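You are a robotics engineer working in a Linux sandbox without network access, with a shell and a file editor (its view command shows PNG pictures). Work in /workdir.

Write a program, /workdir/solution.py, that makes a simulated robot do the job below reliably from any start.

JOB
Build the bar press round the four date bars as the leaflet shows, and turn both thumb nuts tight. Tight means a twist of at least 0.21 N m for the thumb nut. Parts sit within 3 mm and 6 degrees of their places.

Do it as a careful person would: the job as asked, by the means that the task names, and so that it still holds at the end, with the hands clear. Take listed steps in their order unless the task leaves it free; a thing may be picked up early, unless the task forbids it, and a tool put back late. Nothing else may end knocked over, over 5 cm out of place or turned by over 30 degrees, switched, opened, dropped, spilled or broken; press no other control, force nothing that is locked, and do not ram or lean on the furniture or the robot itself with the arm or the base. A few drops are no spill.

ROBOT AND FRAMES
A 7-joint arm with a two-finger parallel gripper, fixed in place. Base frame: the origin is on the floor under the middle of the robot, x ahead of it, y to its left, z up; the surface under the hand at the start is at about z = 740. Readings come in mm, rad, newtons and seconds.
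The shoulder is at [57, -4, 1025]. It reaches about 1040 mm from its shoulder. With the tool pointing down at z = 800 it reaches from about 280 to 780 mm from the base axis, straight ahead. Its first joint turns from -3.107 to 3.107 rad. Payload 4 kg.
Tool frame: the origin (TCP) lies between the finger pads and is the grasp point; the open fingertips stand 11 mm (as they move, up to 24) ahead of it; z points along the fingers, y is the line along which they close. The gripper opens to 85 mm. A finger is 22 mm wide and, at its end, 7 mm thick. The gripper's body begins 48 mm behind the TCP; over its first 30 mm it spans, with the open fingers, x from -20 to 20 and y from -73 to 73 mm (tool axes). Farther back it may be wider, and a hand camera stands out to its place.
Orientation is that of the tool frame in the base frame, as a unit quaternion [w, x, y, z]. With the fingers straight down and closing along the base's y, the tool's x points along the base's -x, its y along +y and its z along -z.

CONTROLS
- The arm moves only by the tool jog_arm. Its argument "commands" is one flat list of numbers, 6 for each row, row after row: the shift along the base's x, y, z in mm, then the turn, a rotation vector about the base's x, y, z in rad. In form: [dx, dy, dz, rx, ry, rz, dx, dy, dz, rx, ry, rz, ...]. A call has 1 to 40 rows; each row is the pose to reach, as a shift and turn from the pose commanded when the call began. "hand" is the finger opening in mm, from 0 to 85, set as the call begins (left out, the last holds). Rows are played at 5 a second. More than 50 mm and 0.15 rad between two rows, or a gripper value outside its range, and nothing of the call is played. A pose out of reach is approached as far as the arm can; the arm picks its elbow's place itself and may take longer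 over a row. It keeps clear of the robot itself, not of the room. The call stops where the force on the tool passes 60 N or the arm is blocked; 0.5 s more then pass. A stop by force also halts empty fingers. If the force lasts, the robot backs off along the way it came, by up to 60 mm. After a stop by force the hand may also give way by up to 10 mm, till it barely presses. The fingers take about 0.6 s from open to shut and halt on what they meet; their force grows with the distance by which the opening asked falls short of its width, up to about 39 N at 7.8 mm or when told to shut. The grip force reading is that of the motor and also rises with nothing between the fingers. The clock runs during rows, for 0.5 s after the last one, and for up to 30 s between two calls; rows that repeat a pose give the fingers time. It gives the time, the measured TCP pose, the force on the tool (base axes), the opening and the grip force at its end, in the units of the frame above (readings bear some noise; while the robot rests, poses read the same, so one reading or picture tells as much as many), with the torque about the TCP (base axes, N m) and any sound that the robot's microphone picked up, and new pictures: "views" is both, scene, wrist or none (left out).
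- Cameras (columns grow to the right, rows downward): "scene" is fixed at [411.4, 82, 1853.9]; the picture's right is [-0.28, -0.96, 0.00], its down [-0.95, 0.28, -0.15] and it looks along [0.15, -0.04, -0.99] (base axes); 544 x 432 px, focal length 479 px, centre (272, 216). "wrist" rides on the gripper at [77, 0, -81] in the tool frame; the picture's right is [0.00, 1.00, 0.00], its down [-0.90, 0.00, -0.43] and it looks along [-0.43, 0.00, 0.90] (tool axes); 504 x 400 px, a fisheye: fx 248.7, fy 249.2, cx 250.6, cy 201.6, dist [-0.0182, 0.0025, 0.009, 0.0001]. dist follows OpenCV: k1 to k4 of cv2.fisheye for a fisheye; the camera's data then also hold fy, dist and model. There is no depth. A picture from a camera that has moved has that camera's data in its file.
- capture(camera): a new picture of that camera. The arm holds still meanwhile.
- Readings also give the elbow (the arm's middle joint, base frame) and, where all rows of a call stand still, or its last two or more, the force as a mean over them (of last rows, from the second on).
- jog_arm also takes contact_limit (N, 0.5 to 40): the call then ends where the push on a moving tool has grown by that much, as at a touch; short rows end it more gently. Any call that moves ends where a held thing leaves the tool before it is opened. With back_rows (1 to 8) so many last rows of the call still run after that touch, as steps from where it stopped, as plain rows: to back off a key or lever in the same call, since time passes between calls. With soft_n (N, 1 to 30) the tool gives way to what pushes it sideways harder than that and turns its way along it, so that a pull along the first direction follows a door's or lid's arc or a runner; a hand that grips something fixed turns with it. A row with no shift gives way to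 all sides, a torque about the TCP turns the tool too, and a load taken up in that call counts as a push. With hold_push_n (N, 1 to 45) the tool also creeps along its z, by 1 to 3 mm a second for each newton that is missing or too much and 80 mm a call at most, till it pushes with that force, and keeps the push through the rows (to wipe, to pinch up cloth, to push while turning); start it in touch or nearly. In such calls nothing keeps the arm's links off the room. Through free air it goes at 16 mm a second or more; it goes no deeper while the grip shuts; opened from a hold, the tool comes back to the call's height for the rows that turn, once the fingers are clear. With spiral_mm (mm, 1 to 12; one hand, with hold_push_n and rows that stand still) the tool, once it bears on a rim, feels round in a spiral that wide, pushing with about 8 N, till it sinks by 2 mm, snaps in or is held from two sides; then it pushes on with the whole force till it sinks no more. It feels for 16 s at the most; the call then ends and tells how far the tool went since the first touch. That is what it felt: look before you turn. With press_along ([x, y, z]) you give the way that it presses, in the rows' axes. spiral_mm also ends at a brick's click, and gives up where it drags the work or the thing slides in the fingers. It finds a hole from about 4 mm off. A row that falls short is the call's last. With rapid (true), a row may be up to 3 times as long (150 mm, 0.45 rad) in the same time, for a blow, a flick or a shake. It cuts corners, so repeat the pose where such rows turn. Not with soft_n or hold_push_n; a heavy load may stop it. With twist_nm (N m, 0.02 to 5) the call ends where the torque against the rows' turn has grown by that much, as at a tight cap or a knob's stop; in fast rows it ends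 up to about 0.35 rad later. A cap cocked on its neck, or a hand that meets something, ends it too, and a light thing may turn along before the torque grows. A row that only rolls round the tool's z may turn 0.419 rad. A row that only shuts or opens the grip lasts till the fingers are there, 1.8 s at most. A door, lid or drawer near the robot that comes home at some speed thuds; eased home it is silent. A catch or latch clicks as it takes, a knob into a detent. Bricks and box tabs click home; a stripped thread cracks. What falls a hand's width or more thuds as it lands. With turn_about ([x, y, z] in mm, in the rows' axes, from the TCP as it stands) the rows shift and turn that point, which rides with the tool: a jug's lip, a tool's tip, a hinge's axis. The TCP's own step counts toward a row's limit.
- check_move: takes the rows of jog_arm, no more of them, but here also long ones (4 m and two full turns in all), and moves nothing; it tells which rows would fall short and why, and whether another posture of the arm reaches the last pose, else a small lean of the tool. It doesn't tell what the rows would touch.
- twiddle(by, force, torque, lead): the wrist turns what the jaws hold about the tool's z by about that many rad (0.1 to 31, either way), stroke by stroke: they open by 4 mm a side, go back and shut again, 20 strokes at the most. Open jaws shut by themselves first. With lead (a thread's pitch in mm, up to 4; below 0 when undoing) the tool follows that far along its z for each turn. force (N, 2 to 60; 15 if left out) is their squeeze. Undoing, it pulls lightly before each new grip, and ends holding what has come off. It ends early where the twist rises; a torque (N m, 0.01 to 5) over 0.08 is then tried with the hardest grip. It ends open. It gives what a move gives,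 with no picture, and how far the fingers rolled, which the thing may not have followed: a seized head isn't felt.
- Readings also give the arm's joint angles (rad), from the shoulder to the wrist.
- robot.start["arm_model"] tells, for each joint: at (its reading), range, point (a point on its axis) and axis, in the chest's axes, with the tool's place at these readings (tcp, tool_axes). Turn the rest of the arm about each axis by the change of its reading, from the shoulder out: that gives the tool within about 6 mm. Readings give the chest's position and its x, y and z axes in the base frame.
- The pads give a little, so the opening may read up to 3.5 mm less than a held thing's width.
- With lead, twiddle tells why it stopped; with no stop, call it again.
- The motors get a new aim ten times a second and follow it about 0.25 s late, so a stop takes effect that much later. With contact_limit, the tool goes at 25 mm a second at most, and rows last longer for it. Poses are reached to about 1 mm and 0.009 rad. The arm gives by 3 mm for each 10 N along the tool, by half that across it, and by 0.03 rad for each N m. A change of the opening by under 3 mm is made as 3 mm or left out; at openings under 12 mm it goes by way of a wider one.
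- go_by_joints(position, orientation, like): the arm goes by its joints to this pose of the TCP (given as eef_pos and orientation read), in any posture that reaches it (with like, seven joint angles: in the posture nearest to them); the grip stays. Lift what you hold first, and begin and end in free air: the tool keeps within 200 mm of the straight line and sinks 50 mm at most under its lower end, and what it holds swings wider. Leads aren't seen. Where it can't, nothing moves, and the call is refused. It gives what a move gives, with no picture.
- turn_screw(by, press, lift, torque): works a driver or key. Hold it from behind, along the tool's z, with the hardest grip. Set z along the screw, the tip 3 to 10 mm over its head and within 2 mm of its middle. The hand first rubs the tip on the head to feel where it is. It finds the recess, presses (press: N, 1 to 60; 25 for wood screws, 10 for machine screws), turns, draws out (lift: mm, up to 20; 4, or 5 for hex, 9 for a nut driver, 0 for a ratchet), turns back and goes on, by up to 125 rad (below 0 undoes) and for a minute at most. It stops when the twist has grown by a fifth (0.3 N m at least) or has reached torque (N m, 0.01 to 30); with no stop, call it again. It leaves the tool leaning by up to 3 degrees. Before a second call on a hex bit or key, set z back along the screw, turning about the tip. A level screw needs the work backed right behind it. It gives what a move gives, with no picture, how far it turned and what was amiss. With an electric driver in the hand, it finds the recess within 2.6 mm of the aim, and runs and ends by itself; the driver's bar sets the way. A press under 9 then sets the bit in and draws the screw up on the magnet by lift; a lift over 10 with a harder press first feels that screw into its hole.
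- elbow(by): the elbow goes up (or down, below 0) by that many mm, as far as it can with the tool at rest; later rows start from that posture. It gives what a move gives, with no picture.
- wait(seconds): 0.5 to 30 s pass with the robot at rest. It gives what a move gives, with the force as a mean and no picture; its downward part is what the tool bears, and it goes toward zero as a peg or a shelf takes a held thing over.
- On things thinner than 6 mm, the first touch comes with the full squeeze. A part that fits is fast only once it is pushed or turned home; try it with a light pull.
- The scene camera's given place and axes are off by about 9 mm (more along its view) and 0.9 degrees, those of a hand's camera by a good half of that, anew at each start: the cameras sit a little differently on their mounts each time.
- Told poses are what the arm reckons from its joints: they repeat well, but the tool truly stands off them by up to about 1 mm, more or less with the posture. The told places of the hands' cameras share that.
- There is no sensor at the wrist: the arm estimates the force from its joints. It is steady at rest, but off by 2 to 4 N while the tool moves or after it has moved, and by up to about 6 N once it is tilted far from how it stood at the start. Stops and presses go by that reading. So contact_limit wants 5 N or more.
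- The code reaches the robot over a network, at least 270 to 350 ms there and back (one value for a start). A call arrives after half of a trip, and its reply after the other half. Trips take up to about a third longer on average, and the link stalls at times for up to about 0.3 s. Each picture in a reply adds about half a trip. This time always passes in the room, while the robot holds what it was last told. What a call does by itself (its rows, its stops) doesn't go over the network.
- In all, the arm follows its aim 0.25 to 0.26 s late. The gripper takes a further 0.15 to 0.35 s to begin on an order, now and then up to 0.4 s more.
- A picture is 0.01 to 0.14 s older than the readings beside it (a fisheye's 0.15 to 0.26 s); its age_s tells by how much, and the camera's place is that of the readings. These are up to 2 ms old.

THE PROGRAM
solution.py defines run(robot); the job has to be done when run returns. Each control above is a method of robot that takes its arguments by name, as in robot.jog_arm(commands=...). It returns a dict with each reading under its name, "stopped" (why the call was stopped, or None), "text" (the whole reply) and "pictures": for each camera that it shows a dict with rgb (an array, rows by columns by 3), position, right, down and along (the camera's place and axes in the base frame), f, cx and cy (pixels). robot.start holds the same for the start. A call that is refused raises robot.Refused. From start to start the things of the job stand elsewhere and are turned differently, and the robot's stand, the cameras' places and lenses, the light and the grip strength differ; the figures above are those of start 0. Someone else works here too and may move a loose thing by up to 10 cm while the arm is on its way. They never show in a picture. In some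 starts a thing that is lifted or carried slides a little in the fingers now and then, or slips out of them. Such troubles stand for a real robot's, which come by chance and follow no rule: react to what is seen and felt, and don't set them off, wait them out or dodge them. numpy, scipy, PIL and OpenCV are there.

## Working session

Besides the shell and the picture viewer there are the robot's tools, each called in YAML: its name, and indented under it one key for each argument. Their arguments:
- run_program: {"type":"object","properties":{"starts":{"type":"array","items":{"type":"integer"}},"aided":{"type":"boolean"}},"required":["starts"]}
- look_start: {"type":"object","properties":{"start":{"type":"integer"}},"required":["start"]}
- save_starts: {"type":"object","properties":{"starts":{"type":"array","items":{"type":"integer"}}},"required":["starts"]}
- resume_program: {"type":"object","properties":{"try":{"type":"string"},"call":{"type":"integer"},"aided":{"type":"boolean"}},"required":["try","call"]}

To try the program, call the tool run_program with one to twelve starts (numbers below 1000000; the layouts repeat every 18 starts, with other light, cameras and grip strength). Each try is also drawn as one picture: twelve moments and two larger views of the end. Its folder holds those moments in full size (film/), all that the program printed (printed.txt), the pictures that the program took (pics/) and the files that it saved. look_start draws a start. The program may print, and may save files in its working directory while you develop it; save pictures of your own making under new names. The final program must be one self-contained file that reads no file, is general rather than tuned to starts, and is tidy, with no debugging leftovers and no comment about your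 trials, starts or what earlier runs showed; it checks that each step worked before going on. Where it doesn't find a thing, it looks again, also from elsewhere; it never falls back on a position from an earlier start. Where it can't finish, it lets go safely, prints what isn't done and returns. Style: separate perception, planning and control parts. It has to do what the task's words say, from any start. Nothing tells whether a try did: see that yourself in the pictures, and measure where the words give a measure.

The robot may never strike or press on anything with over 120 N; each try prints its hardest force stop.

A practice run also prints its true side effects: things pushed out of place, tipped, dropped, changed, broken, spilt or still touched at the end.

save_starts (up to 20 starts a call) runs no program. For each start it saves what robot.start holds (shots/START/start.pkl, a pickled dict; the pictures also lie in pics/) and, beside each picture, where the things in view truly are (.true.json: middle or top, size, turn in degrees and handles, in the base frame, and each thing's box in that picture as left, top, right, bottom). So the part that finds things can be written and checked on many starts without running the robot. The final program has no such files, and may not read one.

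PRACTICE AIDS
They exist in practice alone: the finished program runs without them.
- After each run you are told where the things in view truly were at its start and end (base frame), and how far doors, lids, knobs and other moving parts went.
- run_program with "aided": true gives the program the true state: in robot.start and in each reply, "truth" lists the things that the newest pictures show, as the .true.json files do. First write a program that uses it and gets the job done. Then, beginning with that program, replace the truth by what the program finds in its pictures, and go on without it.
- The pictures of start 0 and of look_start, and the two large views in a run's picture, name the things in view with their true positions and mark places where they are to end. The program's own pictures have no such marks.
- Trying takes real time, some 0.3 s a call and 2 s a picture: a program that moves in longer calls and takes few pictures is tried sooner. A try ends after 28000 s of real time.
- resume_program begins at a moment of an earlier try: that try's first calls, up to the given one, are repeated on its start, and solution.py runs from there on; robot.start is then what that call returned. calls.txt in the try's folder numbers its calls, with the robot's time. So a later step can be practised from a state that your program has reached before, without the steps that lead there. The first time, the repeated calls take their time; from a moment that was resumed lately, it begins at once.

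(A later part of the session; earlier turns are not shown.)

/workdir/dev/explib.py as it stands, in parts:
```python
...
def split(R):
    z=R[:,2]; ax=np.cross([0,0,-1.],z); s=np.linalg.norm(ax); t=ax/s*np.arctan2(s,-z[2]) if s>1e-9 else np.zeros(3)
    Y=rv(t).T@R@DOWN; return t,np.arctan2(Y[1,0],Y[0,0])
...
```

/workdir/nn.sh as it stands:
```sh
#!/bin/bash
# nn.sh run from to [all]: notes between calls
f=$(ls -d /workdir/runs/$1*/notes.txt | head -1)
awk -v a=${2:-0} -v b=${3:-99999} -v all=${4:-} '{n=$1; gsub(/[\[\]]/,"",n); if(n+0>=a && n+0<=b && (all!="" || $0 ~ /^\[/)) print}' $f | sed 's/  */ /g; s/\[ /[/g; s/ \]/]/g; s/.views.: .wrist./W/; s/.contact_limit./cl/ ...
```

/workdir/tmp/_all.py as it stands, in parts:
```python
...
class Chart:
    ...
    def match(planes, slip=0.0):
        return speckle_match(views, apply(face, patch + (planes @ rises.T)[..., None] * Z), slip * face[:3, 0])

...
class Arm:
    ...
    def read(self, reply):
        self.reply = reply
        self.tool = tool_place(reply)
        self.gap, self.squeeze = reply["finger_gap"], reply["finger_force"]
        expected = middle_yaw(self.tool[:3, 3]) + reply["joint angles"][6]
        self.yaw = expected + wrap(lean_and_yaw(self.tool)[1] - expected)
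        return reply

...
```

```bash
cd /workdir; grep -E "TROUBLE|PUT ASIDE|=====|run down|touch " runs/027_start145/notes.txt | cut -c1-150 | tail -42; for r in runs/027_*; do echo $r $(grep -c " twi " $r/notes.txt) $(grep -c "rose to the torque" $r/notes.txt) $(grep -m1 -o "g30\.[0-9]/[0-9.]*\|g2[89]\.[0-9]/[23][0-9]\.[0-9]" $r/notes.txt); done
```

```text
[473] touch 866.6
[479] touch 866.5
[485] touch 868.5
[491] touch 866.3
[493] TROUBLE the nut doesn't go onto the stud
[493] PUT ASIDE
[510] ===== nut
[517] TROUBLE the nut isn't held as it should be (opening 0.0 mm)
[528] ===== nut
[540] touch 868.4
[544] touch 870.7
[546] run down 6.3 0.28 []
[551] ===== nut
[564] touch 866.7
[568] touch 867.2
[574] touch 866.8
[580] touch 871.7
[586] touch 870.3
[591] TROUBLE the press was moved
[591] PUT ASIDE
[594] TROUBLE the arm didn't get there
[594] PUT ASIDE
[608] ===== nut
[610] TROUBLE the nut isn't where it was
[620] ===== nut
[632] touch 875.5
[636] touch 875.8
[641] TROUBLE the nut isn't held as it should be (opening 0.0 mm)
[655] run down 0.5 0.28 [array([107.34,  -0.12,  91.91]), array([-108.26,   -1.63,  100.64])]
[660] run down 0.5 0.28 [array([107.34,  -0.12,  91.91]), array([-108.33,   -1.55,  100.43])]
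[666] run down 0.5 0.28 [array([107.15,  -0.6 ,  92.47]), array([-108.33,   -1.55,  100.43])]
[671] run down 0.5 0.28 [array([107.15,  -0.6 ,  92.47]), array([-108.48,   -1.52,  100.4 ])]
[677] run down 0.5 0.28 [array([107.13,  -0.6 ,  92.37]), array([-108.48,   -1.52,  100.4 ])]
[682] run down 0.5 0.28 [array([107.13,  -0.6 ,  92.37]), array([-108.63,   -1.22,  100.12])]
[688] run down 0.5 0.28 [array([107.24,  -0.41,  91.59]), array([-108.63,   -1.22,  100.12])]
[693] run down 0.5 0.28 [array([107.24,  -0.41,  91.59]), array([-108.71,   -1.09,   99.66])]
[699] run down 0.5 0.28 [array([107.19,  -0.52,  91.45]), array([-108.71,   -1.09,   99.66])]
[704] run down 0.5 0.28 [array([107.19,  -0.52,  91.45]), array([-108.89,   -1.06,   99.51])]
[710] run down 0.5 0.28 [array([107.18,  -0.51,  90.98]), array([-108.89,   -1.06,   99.51])]
[715] run down 0.5 0.28 [array([107.18,  -0.51,  90.98]), array([-108.9 ,   -0.99,   98.58])]
[720] run down 0.5 0.28 [array([106.93,  -0.3 ,  90.2 ]), array([-108.9 ,   -0.99,   98.58])]
[725] run down 0.5 0.28 [array([106.93,  -0.3 ,  90.2 ]), array([-108.95,   -0.95,   98.24])]
runs/027_start142 16 7 g30.7/0.1
runs/027_start143 13 4 g30.7/0.1
runs/027_start144 13 4 g30.4/0.0
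runs/027_start145 16 4 g28.1/27.4
runs/027_start146 13 4 g30.8/0.1
runs/027_start147 18 8 g30.8/0.1
runs/027_start148 29 12 g28.1/22.9
runs/027_start149 13 4 g30.8/0.1
runs/027_start150 32 12 g30.8/0.0
runs/027_start151 13 4 g30.4/0.0
runs/027_start152 14 4 g30.7/0.0
runs/027_start153 15 5 g30.7/0.1
```

View /workdir/runs/027_start145/film.png

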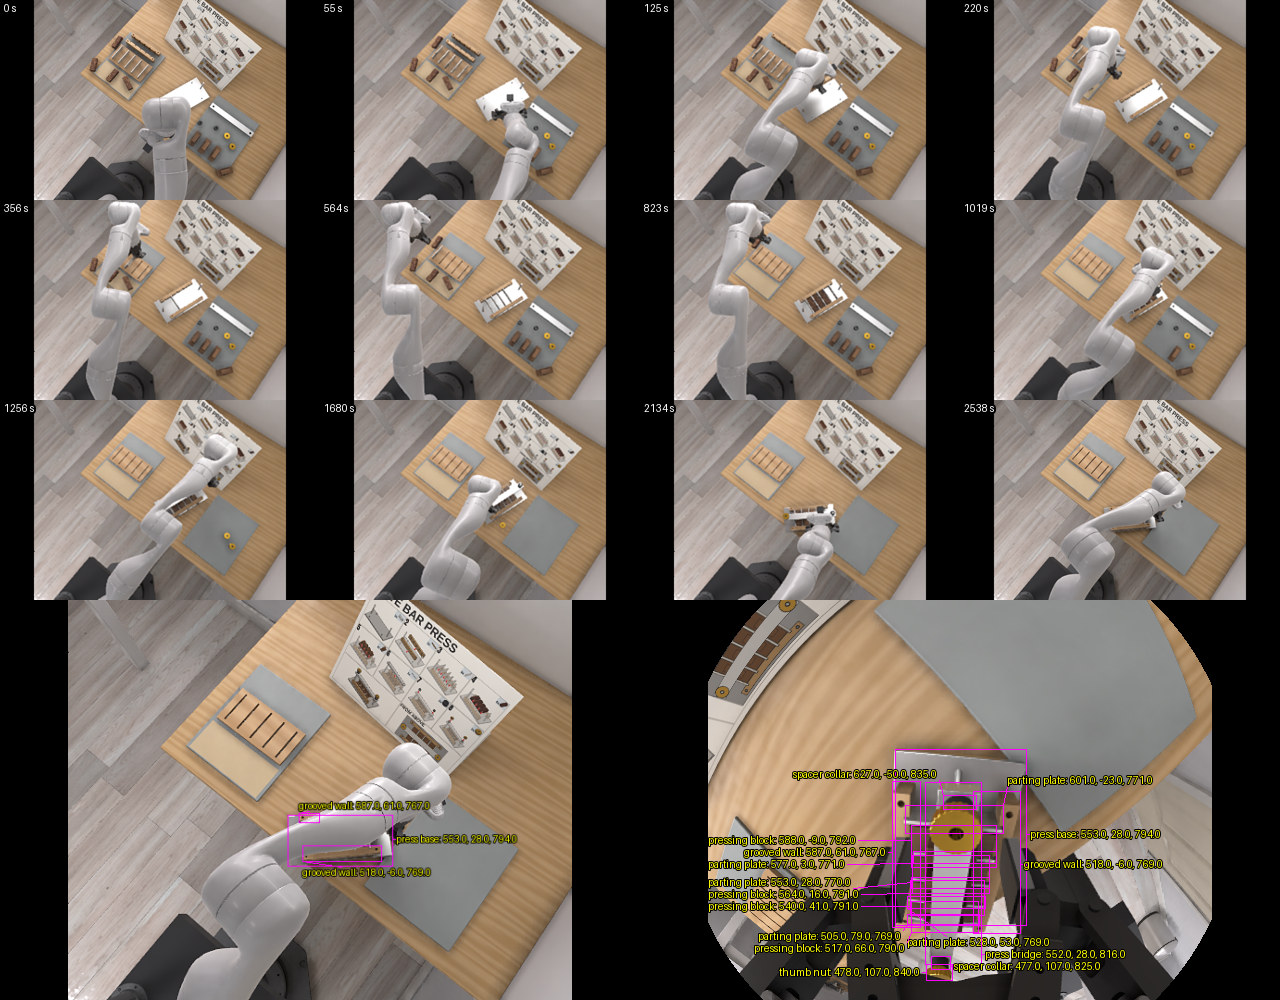

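```bash
cd /workdir && W=215 ./nn.sh 027_start145 448 494 a | grep -v "press True" | sed 's/ q7 [-0-9.]*//'
```

```text
 448 jog 1267s [0. 0. 0.] {'hand': 28.0} -> [763.0, 0.3, 843.8] l[-0.1 0.35] y174.6 F[1.0, 1.3, 2.2] g28.4/0.0 
 449 jog 1268s [0. 0. 35.01] -> [763.0, 0.4, 877.7] l[-0.1 0.35] y174.6 F[-0.5, 1.6, 3.1] g28.4/0.1 
 450 jog 1270s [0. 0. 1.11] {W} -> [763.3, 0.6, 879.6] l[-0.1 0.35] y174.6 F[-0.8, 2.2, 2.3] g28.4/0.1 
 451 jog 1272s [-60.03 5.43 -0.79] {W} -> [702.5, 6.0, 879.2] l[-0.1 0.35] y174.6 F[0.0, 1.3, 2.2] g28.4/0.1 
[451] SEATED spacer 761.8 0.4 824.8 y160.0 t0.1 s0.64 off [-0.07 -0.05 0.02] 
[451] ===== nut
 452 jog 1275s [-61.04 -239.39 -0.51] {W, 'hand': 60} -> [641.6, -233.6, 878.4] l[-0.05 -0.22] y152.6 F[-0.1, -0.3, 2.1] g60.5/0.0 
 453 jog 1278s [-55.29 -106.37 0.29] {W, 'hand': 60} -> [586.3, -339.8, 878.5] l[-0.05 -0.22] y152.6 F[0.8, -0.2, 1.8] g60.5/0.0 
[453] settle nut 627.4 -293.4 755.4 y0.3 t0.0 s0.77 
[453] plan cost 0.4 open 47 at [-0. 0. 4.7] lean 0.0 tool lean 0.0 29 None 0.1s
 454 jog 1280s [41.07 46.36 0.19] {'hand': 47.0} -> [628.0, -293.4, 878.9] l[0.21 0.14] y120.6 F[-1.5, 1.0, 3.1] g47.2/0.1 
 455 jog 1285s [-0.63 -0.04 -84.] {W, cl: 8} -> [627.2, -293.5, 794.7] l[0.21 0.14] y120.2 F[-0.8, 0.1, 2.5] g47.2/0.1 
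[455] settle nut 627.1 -293.6 755.1 y-0.6 t0.0 s0.78 
 456 jog 1288s [-0.07 -0.07 -19.26] {cl: 6} -> [626.8, -293.7, 775.1] l[-0.21 -0.14] y120.1 F[0.3, 1.1, 3.3] g47.2/0.0 
 457 jog 1290s [0. 0. 0.] {'hand': 0.0} -> [627.0, -293.7, 775.6] l[-0.21 -0.14] y120.1 F[0.3, 1.2, 3.3] g28.8/27.4 
 458 jog 1292s [0. 0. 20.] -> [626.2, -293.7, 795.2] l[-0.21 -0.14] y120.1 F[-0.3, -0.7, 1.2] g28.8/27.8 
 459 jog 1294s [0. 0. 89.4] -> [627.1, -293.9, 884.6] l[-0.21 -0.14] y120.1 F[0.3, 1.2, 1.1] g28.8/27.5 
 460 jog 1298s [-68.37 368.16 0.] {W} -> [558.5, 74.7, 884.6] l[-0.22 -0.13] y-169.8 F[0.7, 0.8, 2.6] g28.8/27.9 
[460] held nut 558.1 74.3 864.0 y70.2 t0.3 s0.79 d [-0.38 0.32 0.11] [0.01 0.48 -0.] 
 461 jog 1300s [0.84 -0.27 -1.99] {W, cl: 8} -> [559.4, 74.1, 882.9] l[0.21 0.25] y-170.4 F[-0.1, 1.8, 1.2] g28.8/27.6 
[461] held nut 558.9 73.9 862.4 y69.7 t0.5 s0.78 d [-0.32 0.26 0.05] [0.12 0.44 -0.] 
 462 jog 1302s [0.18 -1.79 -9.39] {cl: 8} -> [559.5, 71.9, 873.4] l[-0.23 -0.02] y-169.8 F[-0.5, 1.2, 2.5] g28.8/28.1 
 463 jog 1306s [0.08 0.41 -8.89] {cl: 6} -> [558.5, 73.0, 867.1] l[-0.25 0.21] y-170.4 F[-4.2, 0.8, 5.7] g28.4/27.7 
[463] touch 867.1
 464 jog 1308s [0.63 1.77 18.4] -> [560.1, 74.4, 883.0] l[-0.23 -0.02] y-170.2 F[0.3, -1.0, 1.4] g28.4/27.8 
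 465 jog 1310s [-0.97 0.37 -0.5] {W, cl: 8} -> [559.6, 75.3, 882.9] l[-0.23 -0.02] y-170.2 F[0.2, 0.1, 2.1] g28.4/27.9 
[465] held nut 559.3 75.0 862.4 y69.7 t0.2 s0.76 d [-0.24 0.27 0.05] [-0.12 0.13 -0.] 
 466 jog 1312s [-0.7 -1. -9.1] {cl: 8} -> [558.5, 73.7, 873.7] l[0.08 0.35] y-169.9 F[-0.6, 1.5, 2.5] g28.4/27.8 
 467 jog 1316s [0.4 0.6 -8.9] {cl: 6} -> [558.7, 74.3, 869.2] l[0.58 -0.06] y-169.9 F[-1.3, 0.8, 3.2] g28.4/28.1 TOUCH 
[467] touch 869.2
 468 jog 1333s [0. 0. 0.] {'hold_push_n': 8, 'spiral_mm': 2} -> [557.4, 72.3, 866.8] l[-0.33 -0.15] y-169.1 F[1.4, 2.3, 10.6] g28.4/27.9 TEXT mean force: [-0.98, 0.53, 9.56] torque: [0.29, 0.25, -0.04] the
 469 jog 1335s [0. 0. 0.] {'hold_push_n': 2} -> [557.3, 72.2, 866.8] l[-0.31 -0.37] y-169.8 F[4.4, 1.5, -0.1] g28.4/27.5 
 470 jog 1337s [1.6 2.1 19.] -> [557.7, 71.7, 886.9] l[-0.25 0.21] y-170.5 F[-0.1, 1.5, 1.9] g28.4/27.9 
 471 jog 1338s [1.2 2.6 -4.1] {W, cl: 8} -> [558.2, 73.6, 882.3] l[0.02 -0.23] y-170.0 F[0.1, 2.0, 1.3] g28.4/27.5 
[471] held nut 557.8 73.3 861.9 y70.0 t0.3 s0.77 d [-0.42 0.32 -0.12] [-0.01 0.23 -0.] 
 472 jog 1340s [-0.91 -1.83 -8.7] {cl: 8} -> [557.7, 72.5, 873.0] l[0.44 0.27] y-169.6 F[0.0, 0.8, 2.3] g28.4/28.3 
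 473 jog 1344s [-0.41 -0.73 -8.4] {cl: 6} -> [557.9, 71.9, 866.6] l[0.36 -0.2] y-169.4 F[-1.1, 1.9, 1.2] g28.4/27.6 TOUCH 
[473] touch 866.6
 474 jog 1362s [0. 0. 0.] {'hold_push_n': 8, 'spiral_mm': 2} -> [557.9, 72.0, 866.4] l[0.27 -0.44] y-170.5 F[-6.7, 0.4, 11.7] g28.4/28.1 TEXT mean force: [-4.05, 0.67, 9.69] torque: [0.04, -0.15, 0.02] the
 475 jog 1363s [0. 0. 0.] {'hold_push_n': 2} -> [557.9, 72.0, 866.4] l[0.27 -0.44] y-169.4 F[-3.7, 0.0, 0.9] g28.4/27.7 
 476 jog 1365s [-0.61 0.57 19.2] -> [559.4, 72.5, 885.9] l[0.47 -0.07] y-170.0 F[-0.9, 1.6, 1.7] g28.4/28.0 
 477 jog 1367s [-2.11 0.07 -3.3] {W, cl: 8} -> [556.8, 72.7, 882.5] l[0.34 0.03] y-169.4 F[-0.6, -0.4, 3.6] g28.4/27.7 
[477] held nut 555.7 72.4 862.3 y70.5 t0.6 s0.78 d [-1. 0.28 -0.25] [-0.03 0.38 -0.] 
 478 jog 1369s [1.41 0.53 -9.15] {cl: 8} -> [557.6, 73.9, 873.0] l[-0.09 -0.24] y-169.4 F[-2.2, 1.2, 1.5] g28.4/27.6 
 479 jog 1373s [0.61 -0.67 -8.65] {cl: 6} -> [558.2, 72.2, 866.5] l[0.34 0.03] y-169.6 F[0.2, -1.1, 1.7] g28.4/28.1 TOUCH 
[479] touch 866.5
 480 jog 1390s [0. 0. 0.] {'hold_push_n': 8, 'spiral_mm': 2} -> [558.2, 72.2, 866.3] l[0.36 -0.2] y-170.9 F[-5.3, -2.5, 11.9] g28.4/27.5 TEXT mean force: [-3.24, -1.31, 10.18] torque: [0.09, 0.14, 0.06] th
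 481 jog 1392s [0. 0. 0.] {'hold_push_n': 2} -> [558.2, 72.2, 866.3] l[0.48 -0.19] y-170.1 F[-2.4, -1.2, 1.1] g28.4/27.3 
 482 jog 1394s [0.01 0.23 19.05] -> [559.2, 73.3, 886.9] l[0.35 -0.08] y-169.6 F[-1.7, -0.1, 1.1] g28.4/27.9 
 483 jog 1396s [-0.99 -0.87 -4.55] {W, cl: 8} -> [557.9, 72.4, 882.4] l[0.35 -0.08] y-169.6 F[0.4, 0.6, 2.4] g28.4/27.6 
[483] held nut 556.3 72.0 862.3 y70.6 t0.4 s0.76 d [-1.55 0.23 -0.43] [-0.08 0.37 -0.] 
 484 jog 1398s [1.74 1.25 -9.58] {cl: 8} -> [560.1, 74.1, 872.3] l[-0.03 0.34] y-169.4 F[0.5, 0.5, 2.1] g28.4/28.3 
 485 jog 1402s [-0.46 -0.45 -8.48] {cl: 6} -> [559.5, 73.9, 868.5] l[-0.03 0.34] y-170.0 F[-0.5, 0.5, 2.9] g28.4/27.5 TOUCH 
[485] touch 868.5
 486 jog 1420s [0. 0. 0.] {'hold_push_n': 8, 'spiral_mm': 2} -> [558.4, 72.8, 866.3] l[0.13 -0.22] y-170.9 F[-0.3, 0.1, 10.0] g28.4/27.6 TEXT mean force: [-2.33, -1.31, 10.26] torque: [-0.06, 0.3, 0.07] th
 487 jog 1421s [0. 0. 0.] {'hold_push_n': 2} -> [558.4, 72.8, 866.3] l[0.03 -0.34] y-170.0 F[2.6, 1.0, 1.1] g28.4/27.6 
 488 jog 1423s [0.44 0.85 18.52] -> [557.9, 73.4, 884.5] l[0.21 0.25] y-169.4 F[0.7, 1.0, 3.4] g28.4/27.5 
 489 jog 1425s [0.94 0.25 -2.68] {W, cl: 8} -> [559.2, 73.3, 881.8] l[0.21 0.25] y-170.0 F[-1.3, 0.0, 2.1] g28.4/28.5 
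[489] held nut 557.2 72.8 861.9 y70.1 t0.5 s0.78 d [-1.84 0.3 -0.54] [0.05 0.43 -0.] 
 490 jog 1427s [-0.87 0.6 -9.37] {cl: 8} -> [557.7, 74.5, 872.4] l[-0.22 -0.13] y-169.6 F[0.2, -0.4, 3.1] g28.4/27.7 
 491 jog 1431s [0.63 -0.6 -8.97] {cl: 6} -> [558.3, 72.9, 866.3] l[-0.1 -0.12] y-169.6 F[-1.6, -1.2, 4.0] g28.4/28.0 TOUCH 
[491] touch 866.3
 492 jog 1448s [0. 0. 0.] {'hold_push_n': 8, 'spiral_mm': 2} -> [558.3, 72.8, 865.9] l[0.24 -0.09] y-168.4 F[2.6, -0.4, 2.4] g28.4/27.8 TEXT mean force: [-3.17, -1.98, 10.12] torque: [0.12, 0.04, 0.01] the 
 493 jog 1450s [0. 0. 0.] {'hold_push_n': 2} -> [558.3, 72.8, 865.9] l[0.24 -0.09] y-169.3 F[2.0, -0.1, 1.2] g28.4/28.0 
[493] TROUBLE the nut doesn't go onto the stud
[493] PUT ASIDE
 494 jog 1452s [0. 0. 18.22] -> [557.0, 72.3, 883.7] l[0.24 -0.09] y-169.3 F[-0.2, -0.5, 2.5] g28.4/27.9 
```

```bash
cd /workdir && W=215 ./nn.sh 027_start145 559 596 a | sed 's/ q7 [-0-9.]*//'
```

```text
 559 jog 1849s [0. 0. 20.] -> [563.5, -46.9, 788.6] l[0. -0.] y170.2 F[-1.3, 0.2, 2.7] g29.9/27.3 
 560 jog 1851s [0. 0. 103.71] -> [563.4, -47.4, 891.8] l[0. -0.] y170.2 F[-0.6, 0.9, 2.0] g29.9/27.8 
 561 jog 1854s [195.44 50.23 0.53] {W} -> [758.9, 3.4, 892.5] l[-0.23 -0.11] y176.6 F[-1.7, 1.1, 3.7] g29.9/27.8 
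[561] held nut 757.7 3.3 871.9 y161.6 t0.1 s0.66 d [-0.35 0.17 0.09] [-0.06 -0.15 -0.] 
[561] press True moved [-0.49 0.2 0.62] base 655.1 37.0 791.1 y161.4 t0.1 s0.61
 562 jog 1856s [-0.29 -0.67 -9.75] {W, cl: 8} -> [758.4, 2.5, 882.7] l[-0.23 -0.11] y176.6 F[0.4, 1.9, 3.8] g29.9/27.7 
[562] held nut 757.3 2.4 862.2 y161.6 t0.0 s0.69 d [-0.31 0.18 0.05] [-0.02 -0.2 -0.] 
[562] press True moved [0.04 -0.29 -0.04] base 655.2 36.8 791.1 y161.4 t0.1 s0.61
 563 jog 1858s [0.02 -2.58 -9.03] {cl: 8} -> [758.8, -0.4, 873.1] l[0.1 -0.35] y176.6 F[-0.5, 1.8, 3.4] g29.9/27.7 
 564 jog 1862s [-0.38 0.32 -8.43] {cl: 6} -> [758.9, 1.4, 866.7] l[-0.01 -0.34] y176.2 F[-1.0, 1.6, 6.2] g29.9/28.3 
[564] touch 866.7
 565 jog 1864s [-0.33 1.01 18.96] -> [758.1, 0.9, 883.6] l[0.23 0.11] y176.4 F[0.1, 1.9, 3.0] g29.9/27.7 
 566 jog 1866s [0.47 1.51 -0.94] {W, cl: 8} -> [758.6, 2.5, 882.7] l[-0.12 -0.23] y176.1 F[-1.2, -1.1, 1.4] g29.9/27.2 
[566] held nut 757.6 2.4 862.1 y161.1 t0.2 s0.70 d [-0.23 0.21 0.12] [-0.06 -0.09 -0.01] 
[566] press True moved [0.19 -0.25 -0.12] base 655.4 36.5 790.9 y161.4 t0.1 s0.61
 567 jog 1868s [0.14 -0.32 -9.11] {cl: 8} -> [758.5, 2.4, 873.7] l[-0.12 -0.23] y176.6 F[-0.8, 1.0, 1.9] g29.9/27.7 
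 568 jog 1872s [0.24 -0.22 -9.11] {cl: 6} -> [758.9, 1.5, 867.2] l[0.11 -0.] y176.6 F[1.1, -1.1, 3.4] g29.9/28.0 TOUCH 
[568] touch 867.2
 569 jog 1890s [0. 0. 0.] {'hold_push_n': 8, 'spiral_mm': 2} -> [759.0, 1.5, 866.0] l[0.1 -0.35] y175.4 F[-2.2, -0.6, 10.4] g29.5/27.9 TEXT mean force: [-1.88, -0.81, 10.67] torque: [-0.09, -0.29, 0.11] th
 570 jog 1891s [0. 0. 0.] {'hold_push_n': 2} -> [759.0, 1.6, 866.0] l[-0.13 -0.34] y176.4 F[1.4, 0.1, 2.6] g29.5/28.0 
 571 jog 1893s [-0.26 0.58 19.59] -> [757.2, 1.6, 870.1] l[0.14 0.91] y176.4 F[5.9, -1.9, -9.4] g29.5/28.1 
 572 jog 1895s [1.54 0.58 12.49] {W, cl: 8} -> [756.6, 1.7, 871.2] l[-0.08 1.03] y176.3 F[7.1, -2.0, -6.9] g29.5/27.9 
[572] held nut 754.9 1.6 850.6 y161.5 t0.7 s0.73 d [-0.47 0.18 0.19] [-0.15 0.26 -0.] 
[572] press True moved [-2.58 0.64 0.83] base 652.5 37.1 791.8 y161.3 t0.3 s0.61
 573 jog 1897s [0.12 0.92 3.77] {cl: 8} -> [757.8, 1.1, 866.9] l[0.23 -0.01] y176.0 F[4.3, -0.6, -4.3] g29.5/28.1 stopped in row 3: the arm was blocked; the commanded pose is now the measured one 
 574 jog 1900s [-1.08 1.52 -0.93] {cl: 6} -> [755.9, 1.4, 866.8] l[0.11 -0.12] y176.3 F[4.7, -2.2, -2.7] g28.8/27.8 
[574] touch 866.8
 575 jog 1917s [0. 0. 0.] {'hold_push_n': 8, 'spiral_mm': 2} -> [755.6, 1.3, 866.2] l[-0.02 -0.46] y175.2 F[2.2, -0.5, 10.2] g28.4/27.7 TEXT mean force: [-0.52, -2.25, 10.1] torque: [-0.28, 0.0, 0.02] the 
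 576 jog 1919s [0. 0. 0.] {'hold_push_n': 2} -> [755.6, 1.3, 866.3] l[-0.01 -0.34] y176.1 F[5.2, -1.8, 1.6] g28.4/28.0 
 577 jog 1921s [0.32 1.32 20.67] -> [753.0, 2.0, 872.9] l[-0.21 0.7] y176.2 F[6.9, -2.1, -9.6] g28.4/27.8 
 578 jog 1923s [2.92 0.62 11.07] {W, cl: 8} -> [753.7, 2.0, 871.5] l[0.04 1.38] y176.4 F[5.6, -1.2, -8.4] g28.4/27.9 
[578] held nut 753.9 1.9 850.2 y161.6 t1.1 s0.74 d [1.59 0.12 0.79] [-0.04 0.25 -0.] 
[578] press True moved [-0.33 0.15 0.02] base 652.2 37.3 791.8 y161.4 t0.3 s0.61
 579 jog 1925s [-0.94 0.86 4.06] {cl: 8} -> [752.2, 3.2, 874.2] l[0.23 0.11] y176.3 F[5.3, -3.1, -10.0] g28.4/27.9 
 580 jog 1929s [0.56 -0.34 -7.64] {cl: 6} -> [753.2, 3.1, 871.7] l[0.34 -0.13] y176.3 F[4.2, -2.4, -9.0] g28.4/28.4 
[580] touch 871.7
 581 jog 1936s [0. 0. 0.] {'hold_push_n': 8, 'spiral_mm': 2} -> [754.3, 2.3, 866.8] l[0.23 -2.88] y175.4 F[-1.2, -0.6, 3.5] g28.4/27.9 stopped in row 2: it sank and bears again, or is held from two sides; 
 582 jog 1938s [0. 0. 0.] {'hold_push_n': 2} -> [754.3, 2.3, 866.8] l[0.35 -2.77] y175.4 F[-1.1, -0.1, -1.1] g28.4/27.6 
 583 jog 1940s [-0.74 0.56 20.76] -> [753.4, 2.3, 870.6] l[0.13 0.34] y176.3 F[6.4, -0.8, -10.4] g28.4/28.2 
 584 jog 1942s [0.16 0.56 13.96] {W, cl: 8} -> [751.9, 2.1, 873.6] l[0.04 1.26] y176.3 F[8.4, -0.8, -10.0] g28.4/28.0 
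[584] held nut 752.8 2.0 851.9 y161.3 t1.0 s0.73 d [2.25 0.12 1.17] [-0.11 0.31 -0.] 
[584] press True moved [-1.46 0.35 0.2] base 650.7 37.6 792.0 y161.2 t0.4 s0.61
 585 jog 1945s [-0.67 1.67 2.66] {cl: 8} -> [753.1, -0.1, 868.6] l[-0.22 0.12] y175.8 F[8.4, -0.7, -8.1] g28.4/27.5 stopped in row 3: the arm was blocked; the commanded pose is now the measured one 
 586 jog 1948s [-1.87 3.87 -1.34] {cl: 6} -> [751.9, 0.7, 870.3] l[-0.36 -0.33] y176.1 F[8.8, -3.7, -7.1] g28.4/27.8 
[586] touch 870.3
 587 jog 1966s [0. 0. 0.] {'hold_push_n': 8, 'spiral_mm': 2} -> [752.9, 0.4, 867.0] l[-0.16 -1.26] y176.0 F[2.8, -4.4, 9.3] g28.4/28.6 TEXT mean force: [-0.17, -3.07, 10.55] torque: [-0.12, -0.24, -0.03] t
 588 jog 1968s [0. 0. 0.] {'hold_push_n': 2} -> [752.9, 0.4, 867.0] l[-0.15 -1.14] y176.0 F[5.7, -4.4, 1.9] g28.4/27.8 
 589 jog 1970s [-1.67 2.57 21.26] -> [748.9, 4.2, 877.0] l[0.04 1.03] y176.1 F[6.2, -4.4, -10.3] g28.4/27.6 
 590 jog 1972s [2.33 -1.23 8.26] {W, cl: 8} -> [749.3, 4.0, 876.3] l[0.26 0.91] y176.4 F[6.4, -1.4, -9.0] g28.4/28.3 
[590] held SLID nut 750.7 3.9 853.9 y161.5 t1.6 s0.75 d [2.58 0.17 1.91] [-0.06 2.41 -0.] 
[590] press True moved [-2.33 1.22 -0.01] base 648.4 38.8 792.0 y161.6 t0.3 s0.61
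 591 jog 1974s [0.45 0.8 9.61] {W, cl: 8} -> [748.4, 4.4, 878.8] l[0.18 2.17] y176.6 F[7.5, -1.8, -8.1] g28.4/27.5 
[591] held nut 749.2 4.4 856.1 y161.7 t0.6 s0.72 d [-0.01 -0.15 0.25] [-0.22 0.37 -0.] 
[591] press False moved [0. 0. -0.98] base 648.7 38.8 791.0 y161.6 t0.0 s0.61
[591] TROUBLE the press was moved
[591] PUT ASIDE
 592 jog 1977s [0. 0. 15.8] -> [749.7, 2.6, 875.5] l[0.1 3.32] y176.4 F[9.0, -1.5, -8.2] g28.4/27.7 stopped in row 2: the arm was blocked; the commanded pose is now the measured one 
 593 jog 1978s [0. 0. 19.41] -> [745.7, 1.7, 879.2] l[-0.44 0.7] y176.4 F[5.2, -4.2, -9.5] g28.4/27.9 
 594 jog 1981s [-186.64 -48.63 15.32] {W} -> [560.0, -43.6, 917.8] l[1.23 1.46] y165.3 F[-0.9, 0.0, 1.5] g29.2/28.1 
[594] TROUBLE the arm didn't get there
[594] PUT ASIDE
 595 jog 1984s [-0.94 -3.33 -23.28] {W} -> [559.2, -47.0, 894.0] l[1.01 2.41] y164.8 F[-0.5, 0.5, 2.1] g29.2/27.9 
[595] held SLID nut 562.4 -47.8 868.3 y149.6 t8.9 s0.73 d [2.74 0. 3.12] [-0.62 8.97 0.08] 
 596 jog 1988s [1.07 -0.31 -110.12] {W, cl: 8} -> [561.0, -46.6, 828.0] l[3.17 7.33] y164.9 F[-1.9, 0.2, 4.9] g29.2/27.8 TOUCH 
```

```bash
cd /workdir && cat > dev/t73.py <<'E'
import glob,re,sys
import numpy as np
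for f in sorted(glob.glob('/workdir/runs/02[467]_*/notes.txt')):
    L=open(f).read().split('\n'); rows={}; out=None; tag=f.split('/')[-2][-3:]
    for l in L:
        m=re.match(r'\s+(\d+) (\w+) \d+s (\[.*?\])?.*-> \[(.*?)\] .*? F\[(.*?)\] g',l)
        if m:
            n=int(m.group(1)); p=np.array(eval(m.group(4))); F=np.array(eval(m.group(5))); rows[n]=(p,F,l)
            if out is not None and 'spiral_mm' in l: out.append(f"S{p[2]-off-bz:.1f}({F[2]:.0f}){'*' if 'sank' in l else ''}")
            if out is not None and "{'hold_push_n': 2}" in l: out.append(f"h{p[2]-off-bz:.1f}")
            continue
        if '===== nut' in l:
            if out: print(tag,*out)
            out=[]
        if out is None: continue
        m=re.match(r'\[(\d+)\] held (SLID )?nut \S+ \S+ (\S+)',l)
        if m: off=rows[int(m.group(1))][0][2]-float(m.group(3)); f0=rows[int(m.group(1))][1]
        m=re.match(r'\[(\d+)\] press True.* base \S+ \S+ (\S+)',l)
        if m: bz=float(m.group(2))
        m=re.match(r'\[(\d+)\] touch',l)
        if m:
            n=int(m.group(1)); p,F,t=rows[n]; q=rows[n-1]
            out.append(f"{p[2]-off-bz:.1f}({F[2]-q[1][2]:.0f},d{np.linalg.norm(p[:2]-q[0][:2]):.1f}){'T' if 'TOUCH' in t else ''}")
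        if 'run down 6.3' in l: out.append('OK')
    if out: print(tag,*out)
E
python dev/t73.py; grep -n "NUT\b" src/20_models.py src/40_plan.py | head -30
```

```text
100 58.4(2,d0.2)T 56.7(1,d0.1)T OK
100 58.4(1,d0.9)T 55.5(-2,d0.8)T OK
101 57.5(0,d0.9)T 54.7(1,d0.6)T OK
101 57.2(2,d0.1)T 55.6(0,d0.4)T OK
102 58.3(2,d0.1)T 56.7(2,d0.8)T OK
102 58.3(1,d0.3)T 56.1(0,d0.1)T OK
103 57.4(1,d0.4)T 55.3(0,d0.4)T OK
103 57.8(1,d0.2)T 55.2(0,d0.1)T OK
104 57.9(-0,d0.9)T 55.6(6,d0.9) OK
104 55.7(5,d0.5) 58.2(2,d0.5)T S48.4(1)* h48.4 OK
105 58.3(1,d0.9)T 55.6(-0,d0.7)T OK
105 57.7(2,d0.3)T 55.1(2,d0.8)T OK
106 57.7(1,d0.5)T 56.0(1,d0.1)T OK
106 58.0(0,d0.8)T 55.5(0,d0.6)T OK
107 58.5(2,d0.9)T 55.5(1,d0.3)T OK
107 58.5(1,d0.7)T 56.4(0,d1.1)T OK
108 58.4(2,d0.7)T 57.8(-1,d0.1)T S55.6(9) h55.6 OK
108 58.5(2,d0.4)T 56.5(1,d1.2)T OK
109 58.1(2,d0.4)T 56.5(1,d0.6)T OK
109 58.1(1,d0.9)T 55.9(3,d1.2) OK
110 57.7(1,d1.1)T 55.9(1,d0.9)T OK
110 53.5(2,d1.1) 52.4(-1,d0.2) OK
111 57.4(1,d0.5)T 57.2(1,d0.4)T S54.4(7) h54.4 OK
111 57.0(2,d0.9)T 55.2(-2,d0.5)T OK
130 57.8(-0,d0.5)T 56.0(0,d0.9)T OK
130 57.3(1,d1.6)T 55.0(2,d0.9)T OK
131 58.4(0,d0.1)T 55.7(0,d0.4)T OK
131 58.2(1,d0.1)T 56.2(0,d0.1)T OK
132 57.3(2,d0.5)T 55.1(-2,d0.4)T OK
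132 58.0(1,d0.5)T 55.0(-0,d0.6)T OK
133 57.9(2,d0.3)T 55.4(-0,d0.5)T OK
133 58.5(2,d0.3)T 55.9(0,d0.1)T OK
134 57.8(2,d0.5)T 58.2(1,d0.4)T S54.2(7) h54.2 OK
134 56.1(4,d0.5)T 54.8(-1,d0.3)T OK
135 58.9(0,d0.4)T 56.9(-3,d0.3)T OK
135 58.1(1,d0.1)T 55.6(5,d0.2) OK
136 58.7(1,d0.1)T 56.7(1,d0.8)T OK
136 58.3(2,d0.5)T 55.4(1,d0.3)T OK
137 57.3(2,d0.8)T 56.7(0,d0.2)T S54.5(6) h54.5 OK
137 58.2(2,d0.6)T 55.7(-0,d0.8)T OK
138 58.0(-0,d1.2)T 55.9(1,d0.7)T OK
138 58.5(2,d1.2)T 55.3(1,d0.5)T OK
139 58.2(1,d1.4)T 56.1(-2,d0.2)T OK
139 57.8(1,d0.0)T 55.3(1,d0.9)T OK
140 57.6(1,d0.3)T 54.3(2,d0.5)T OK
140 57.4(2,d1.4)T 55.8(1,d0.9)T OK
141 57.6(1,d0.3)T 55.5(2,d1.1)T OK
141 57.7(1,d0.7)T 55.8(4,d0.7) OK
142 57.7(1,d0.3)T 55.6(-0,d0.4)T OK
142 57.4(1,d0.5)T 54.7(0,d0.1)T OK
143 57.4(1,d0.1)T 55.6(1,d1.2) OK
143 57.5(1,d0.1)T 54.2(0,d0.8)T OK
144 58.5(2,d1.2)T 55.7(-1,d0.7)T OK
144 58.4(3,d0.9)T 56.2(-1,d0.4)T OK
145 55.6(3,d1.5) 57.4(1,d0.6)T S55.0(11) h55.0 54.9(-1,d0.6)T S54.7(12) h54.7 55.2(0,d1.8)T S55.0(12) h55.0 57.5(1,d0.6)T S55.3(10) h55.3 55.8(1,d1.7)T S55.4(2) h55.4
145 55.5(1,d0.7)T 58.0(1,d0.4)T S54.3(9) h54.3 OK
145 55.1(3,d1.8) 55.7(2,d1.0)T S54.5(10) h54.5 54.4(2,d1.9) S53.8(10) h53.9 58.6(1,d1.0) S53.7(4)* h53.7 56.6(1,d1.4) S53.3(9) h53.3
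145 63.8(-1,d1.7)T 63.9(-3,d1.0)T S61.3(12) h62.8
146 57.8(2,d0.2)T 55.9(-0,d0.2)T OK
146 58.1(1,d0.2)T 55.2(-1,d0.4)T OK
147 57.3(2,d0.3)T 57.3(1,d0.4)T S53.9(8) h53.9 OK
147 57.9(2,d0.6)T 55.9(2,d0.3)T OK
148 58.2(1,d0.3)T 56.3(3,d0.7)T OK
148 57.4(2,d0.3)T 55.5(1,d0.9)T OK
149 58.8(4,d0.5)T 56.2(2,d0.3)T OK
149 58.0(-0,d0.3)T 56.0(-1,d1.0)T OK
150 57.7(2,d0.2)T 55.9(2,d0.3)T OK
150 58.0(1,d0.3)T 55.6(-2,d0.4)T OK
151 57.8(2,d0.6)T 55.6(1,d0.6)T OK
151 58.6(1,d0.4)T 55.8(-2,d0.7)T OK
152 57.4(0,d0.7)T 55.2(1,d0.4)T OK
152 58.5(2,d0.6)T 56.4(2,d0.6)T OK
153 58.5(2,d0.7)T 56.5(1,d0.7)T OK
153 58.2(2,d0.8)T 55.3(-1,d1.0)T OK
src/20_models.py:117:NUT = Shape("nut", "brass", [post(16, 0, 5), post(29.5, 5, 16)], holes=((0, 8.7),), spacing=2, turns=24)
src/20_models.py:118:PARTS = {WALL: 2, PLATE: 5, BAR: 4, BLOCK: 4, BEAM: 1, SPACER: 2, NUT: 2}
src/20_models.py:119:ONE_WAY_UP = (BLOCK, NUT)
src/40_plan.py:33:    NUT: Handling(29, 4.7, (0,), 11),
src/40_plan.py:37:                NUT: FLOOR + 80.3}
src/40_plan.py:47:    if shape in (SPACER, NUT):
src/40_plan.py:478:    studs = [tool_pose(seat[:3, 3] + Z * (HANDLING[NUT].rim + 35), 0) for seat in all_seats(scene, NUT)]
```

```bash
cd /workdir && cat src/50_arm.py; grep -n "def retry_offsets" -A12 src/40_plan.py
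```

```text
# ======================================================================================================
# Control: the arm
# ======================================================================================================

HOME = tool_pose((450, 0, 1080), np.pi)
HOME_JOINTS = [0.0, 0.2, 0.0, 1.5, 0.0, 1.45, 0.0]


class Trouble(Exception):
    """A step didn't work; the table has to be looked over before it is tried again."""


class Arm:
    def __init__(self, robot):
        self.robot = robot
        self.camera = Camera(robot.start)
        self.load = np.zeros((0, 3))  # points of what the hand holds, in the tool's frame
        self.skyline = TABLE_Z + STUD_TOP  # the top of the highest thing on the table
        self.read(robot.start)

    def read(self, reply):
        self.reply = reply
        self.tool = tool_place(reply)
        self.gap, self.squeeze = reply["finger_gap"], reply["finger_force"]
        expected = middle_yaw(self.tool[:3, 3]) + reply["joint angles"][6]
        self.yaw = expected + wrap(lean_and_yaw(self.tool)[1] - expected)
        return reply

    def call(self, control, **arguments):
        try:
            return self.read(control(**arguments))
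        except self.robot.Refused as refusal:
            raise Trouble(f"the robot refused: {refusal}") from refusal

    def jog(self, rows, **options):
        return self.call(self.robot.jog_arm, commands=[float(value) for row in rows for value in row], **options)

    def twiddle(self, **options):
        return self.call(self.robot.twiddle, **options)

    def unfold(self):
        """Changes to the posture that the planning goes by if a joint is bent over backward or near its end."""
        joints = self.reply["joint angles"]
        if min(joints[1], joints[5]) < 0 or joints[3] > 2.48 or max(np.abs(joints[::2])) > 2.98:
            self.move(shifted(self.tool, Z * max(0, self.above(self.tool)[2, 3] + 60 - self.tool[2, 3])), 25)
            position, turn = HOME[:3, 3].tolist(), np.roll(Rotation.from_matrix(HOME[:3, :3]).as_quat(), 1).tolist()
            self.call(self.robot.go_by_joints, position=position, orientation=turn, like=HOME_JOINTS)

    def rows_to(self, target, step, high):
        """Rows along a straight line; the yaw goes the way round that the last joint allows."""
        lean, yaw = lean_and_yaw(target)
        middle = middle_yaw(target[:3, 3])
        yaw = self.yaw + wrap(yaw - self.yaw) if abs(wrap(yaw - self.yaw)) < 0.3 else middle + wrap(yaw - middle)
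        start = np.array([*self.tool[:3, 3], *lean_and_yaw(self.tool)[0], self.yaw])
        way = np.array([*target[:3, 3], *lean, yaw]) - start
        whole = abs(way[6]) < 2.4
        way = way if whole else way * 2 / abs(way[6])
        turn = np.linalg.norm(way[3:6]) + abs(way[6])
        count = int(np.clip(np.ceil(max(np.linalg.norm(way[:3]) / step, turn / 0.13)), 1, 37))
        rows = []
        for point in start + np.linspace(0, 1, count + 1)[1:, None] * way:
            tool = tool_pose(point[:3], point[6], point[3:6])
            tool = raised(tool, self.skyline, self.load) if high else tool
            rows.append([*(tool[:3, 3] - start[:3]), *rotation_vector(tool @ inverse(self.tool))])
        return rows, whole

    def move(self, target, step=36, look=False, high=False, **options):
        """Goes there in a straight line, or else high over everything. Tells whether it got there without a stop."""
        while True:
            rows, whole = self.rows_to(target, step, high)
            views = "wrist" if look and whole else "none"
            if self.jog(rows + rows[-1:] * (2 if look else 1), views=views, **options)["stopped"]:
                return False
            if whole:
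                return True

    def feel(self, target, step, limit=6, **options):
        """Goes there by steps of this length, but stops at a touch. Tells whether it touched nothing."""
        return self.move(target, step, contact_limit=limit, **options)

    def above(self, tool):
        """The pose over this one in which the hand and its load pass over everything."""
        high = raised(tool, self.skyline, self.load)
        if np.linalg.norm(wrist_offset(high)) > FULL_REACH:
            high = raised(within_reach(high), self.skyline, self.load)
        return high

    def rise(self, **options):
        for _ in range(3):
            above = self.above(self.tool)
            if above[2, 3] < self.tool[2, 3] + 3 or self.move(above, 25, **options):
                return

    def travel(self, target, **options):
        """Goes over everything to the place above the target. A level hand is set upright for the way."""
        self.rise()
        above = self.above(target)
        far = distance_between(self.tool, above) > 100
        stops = [within_reach(self.above(upright(tool))) for tool in (self.tool, above) if far and is_level(tool)]
        for stop in stops + [above]:
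            if not self.move(stop, high=True, **(options if stop is above else {})):
                raise Trouble(f"the arm was stopped on its way: {self.reply['stopped']}")
        if distance_between(self.tool, above) > 15:
            raise Trouble("the arm didn't get there")

    def set_hand(self, opening):
        self.jog([[0] * 6] * 4, hand=float(opening))

    def shut_gently(self, width):
        """Shuts the fingers on something soft of this width, a little further each time, till they just press on it."""
        for short in (-1.9, -1.3, -0.7, -0.1, 0.5, 1.1, 1.1, 1.1, *np.arange(1.4, 4.5, 0.5)):
            self.set_hand(width - short)
            if self.squeeze > (0.7 if short > 1 else 1.3):
                return
            self.set_hand(width - short + 4)  # the fingers make no small steps

    def view(self):
        """The picture of the last move, or else a new one."""
        if "wrist" not in self.reply["pictures"] or self.reply["stopped"]:
            self.jog([[0] * 6] * 2, views="wrist")
        return View(self.camera, self.reply)

    def look_from(self, target, **options):
        self.travel(target, look=True, **options)
        return self.view()


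196:def retry_offsets(shape, seat):
197-    """Offsets from the seat to try in turn, first along the line on which this kind of part has the least play."""
198-    axes = (Y, X) if shape is PLATE else (X, Y)
199-    step = 1.2 if shape.colour == "brown" else 0.8
200-    return [np.zeros(3)] + [seat[:3, :3] @ (side * step * axis) for axis in axes for side in (1, -1)]
201-
202-
203-def grasps(shape):
204-    """The tool's poses in the part's frame that hold it, each with a cost, cheapest first."""
205-    handling = HANDLING[shape]
206-    pitches = (0, 8, -8, 16, -16, 24, -24) if shape.turns <= 2 else (0, 10, -10)
207-    yaws = np.linspace(0, 2 * np.pi, max(2, shape.turns), endpoint=False)
208-    options = []
```

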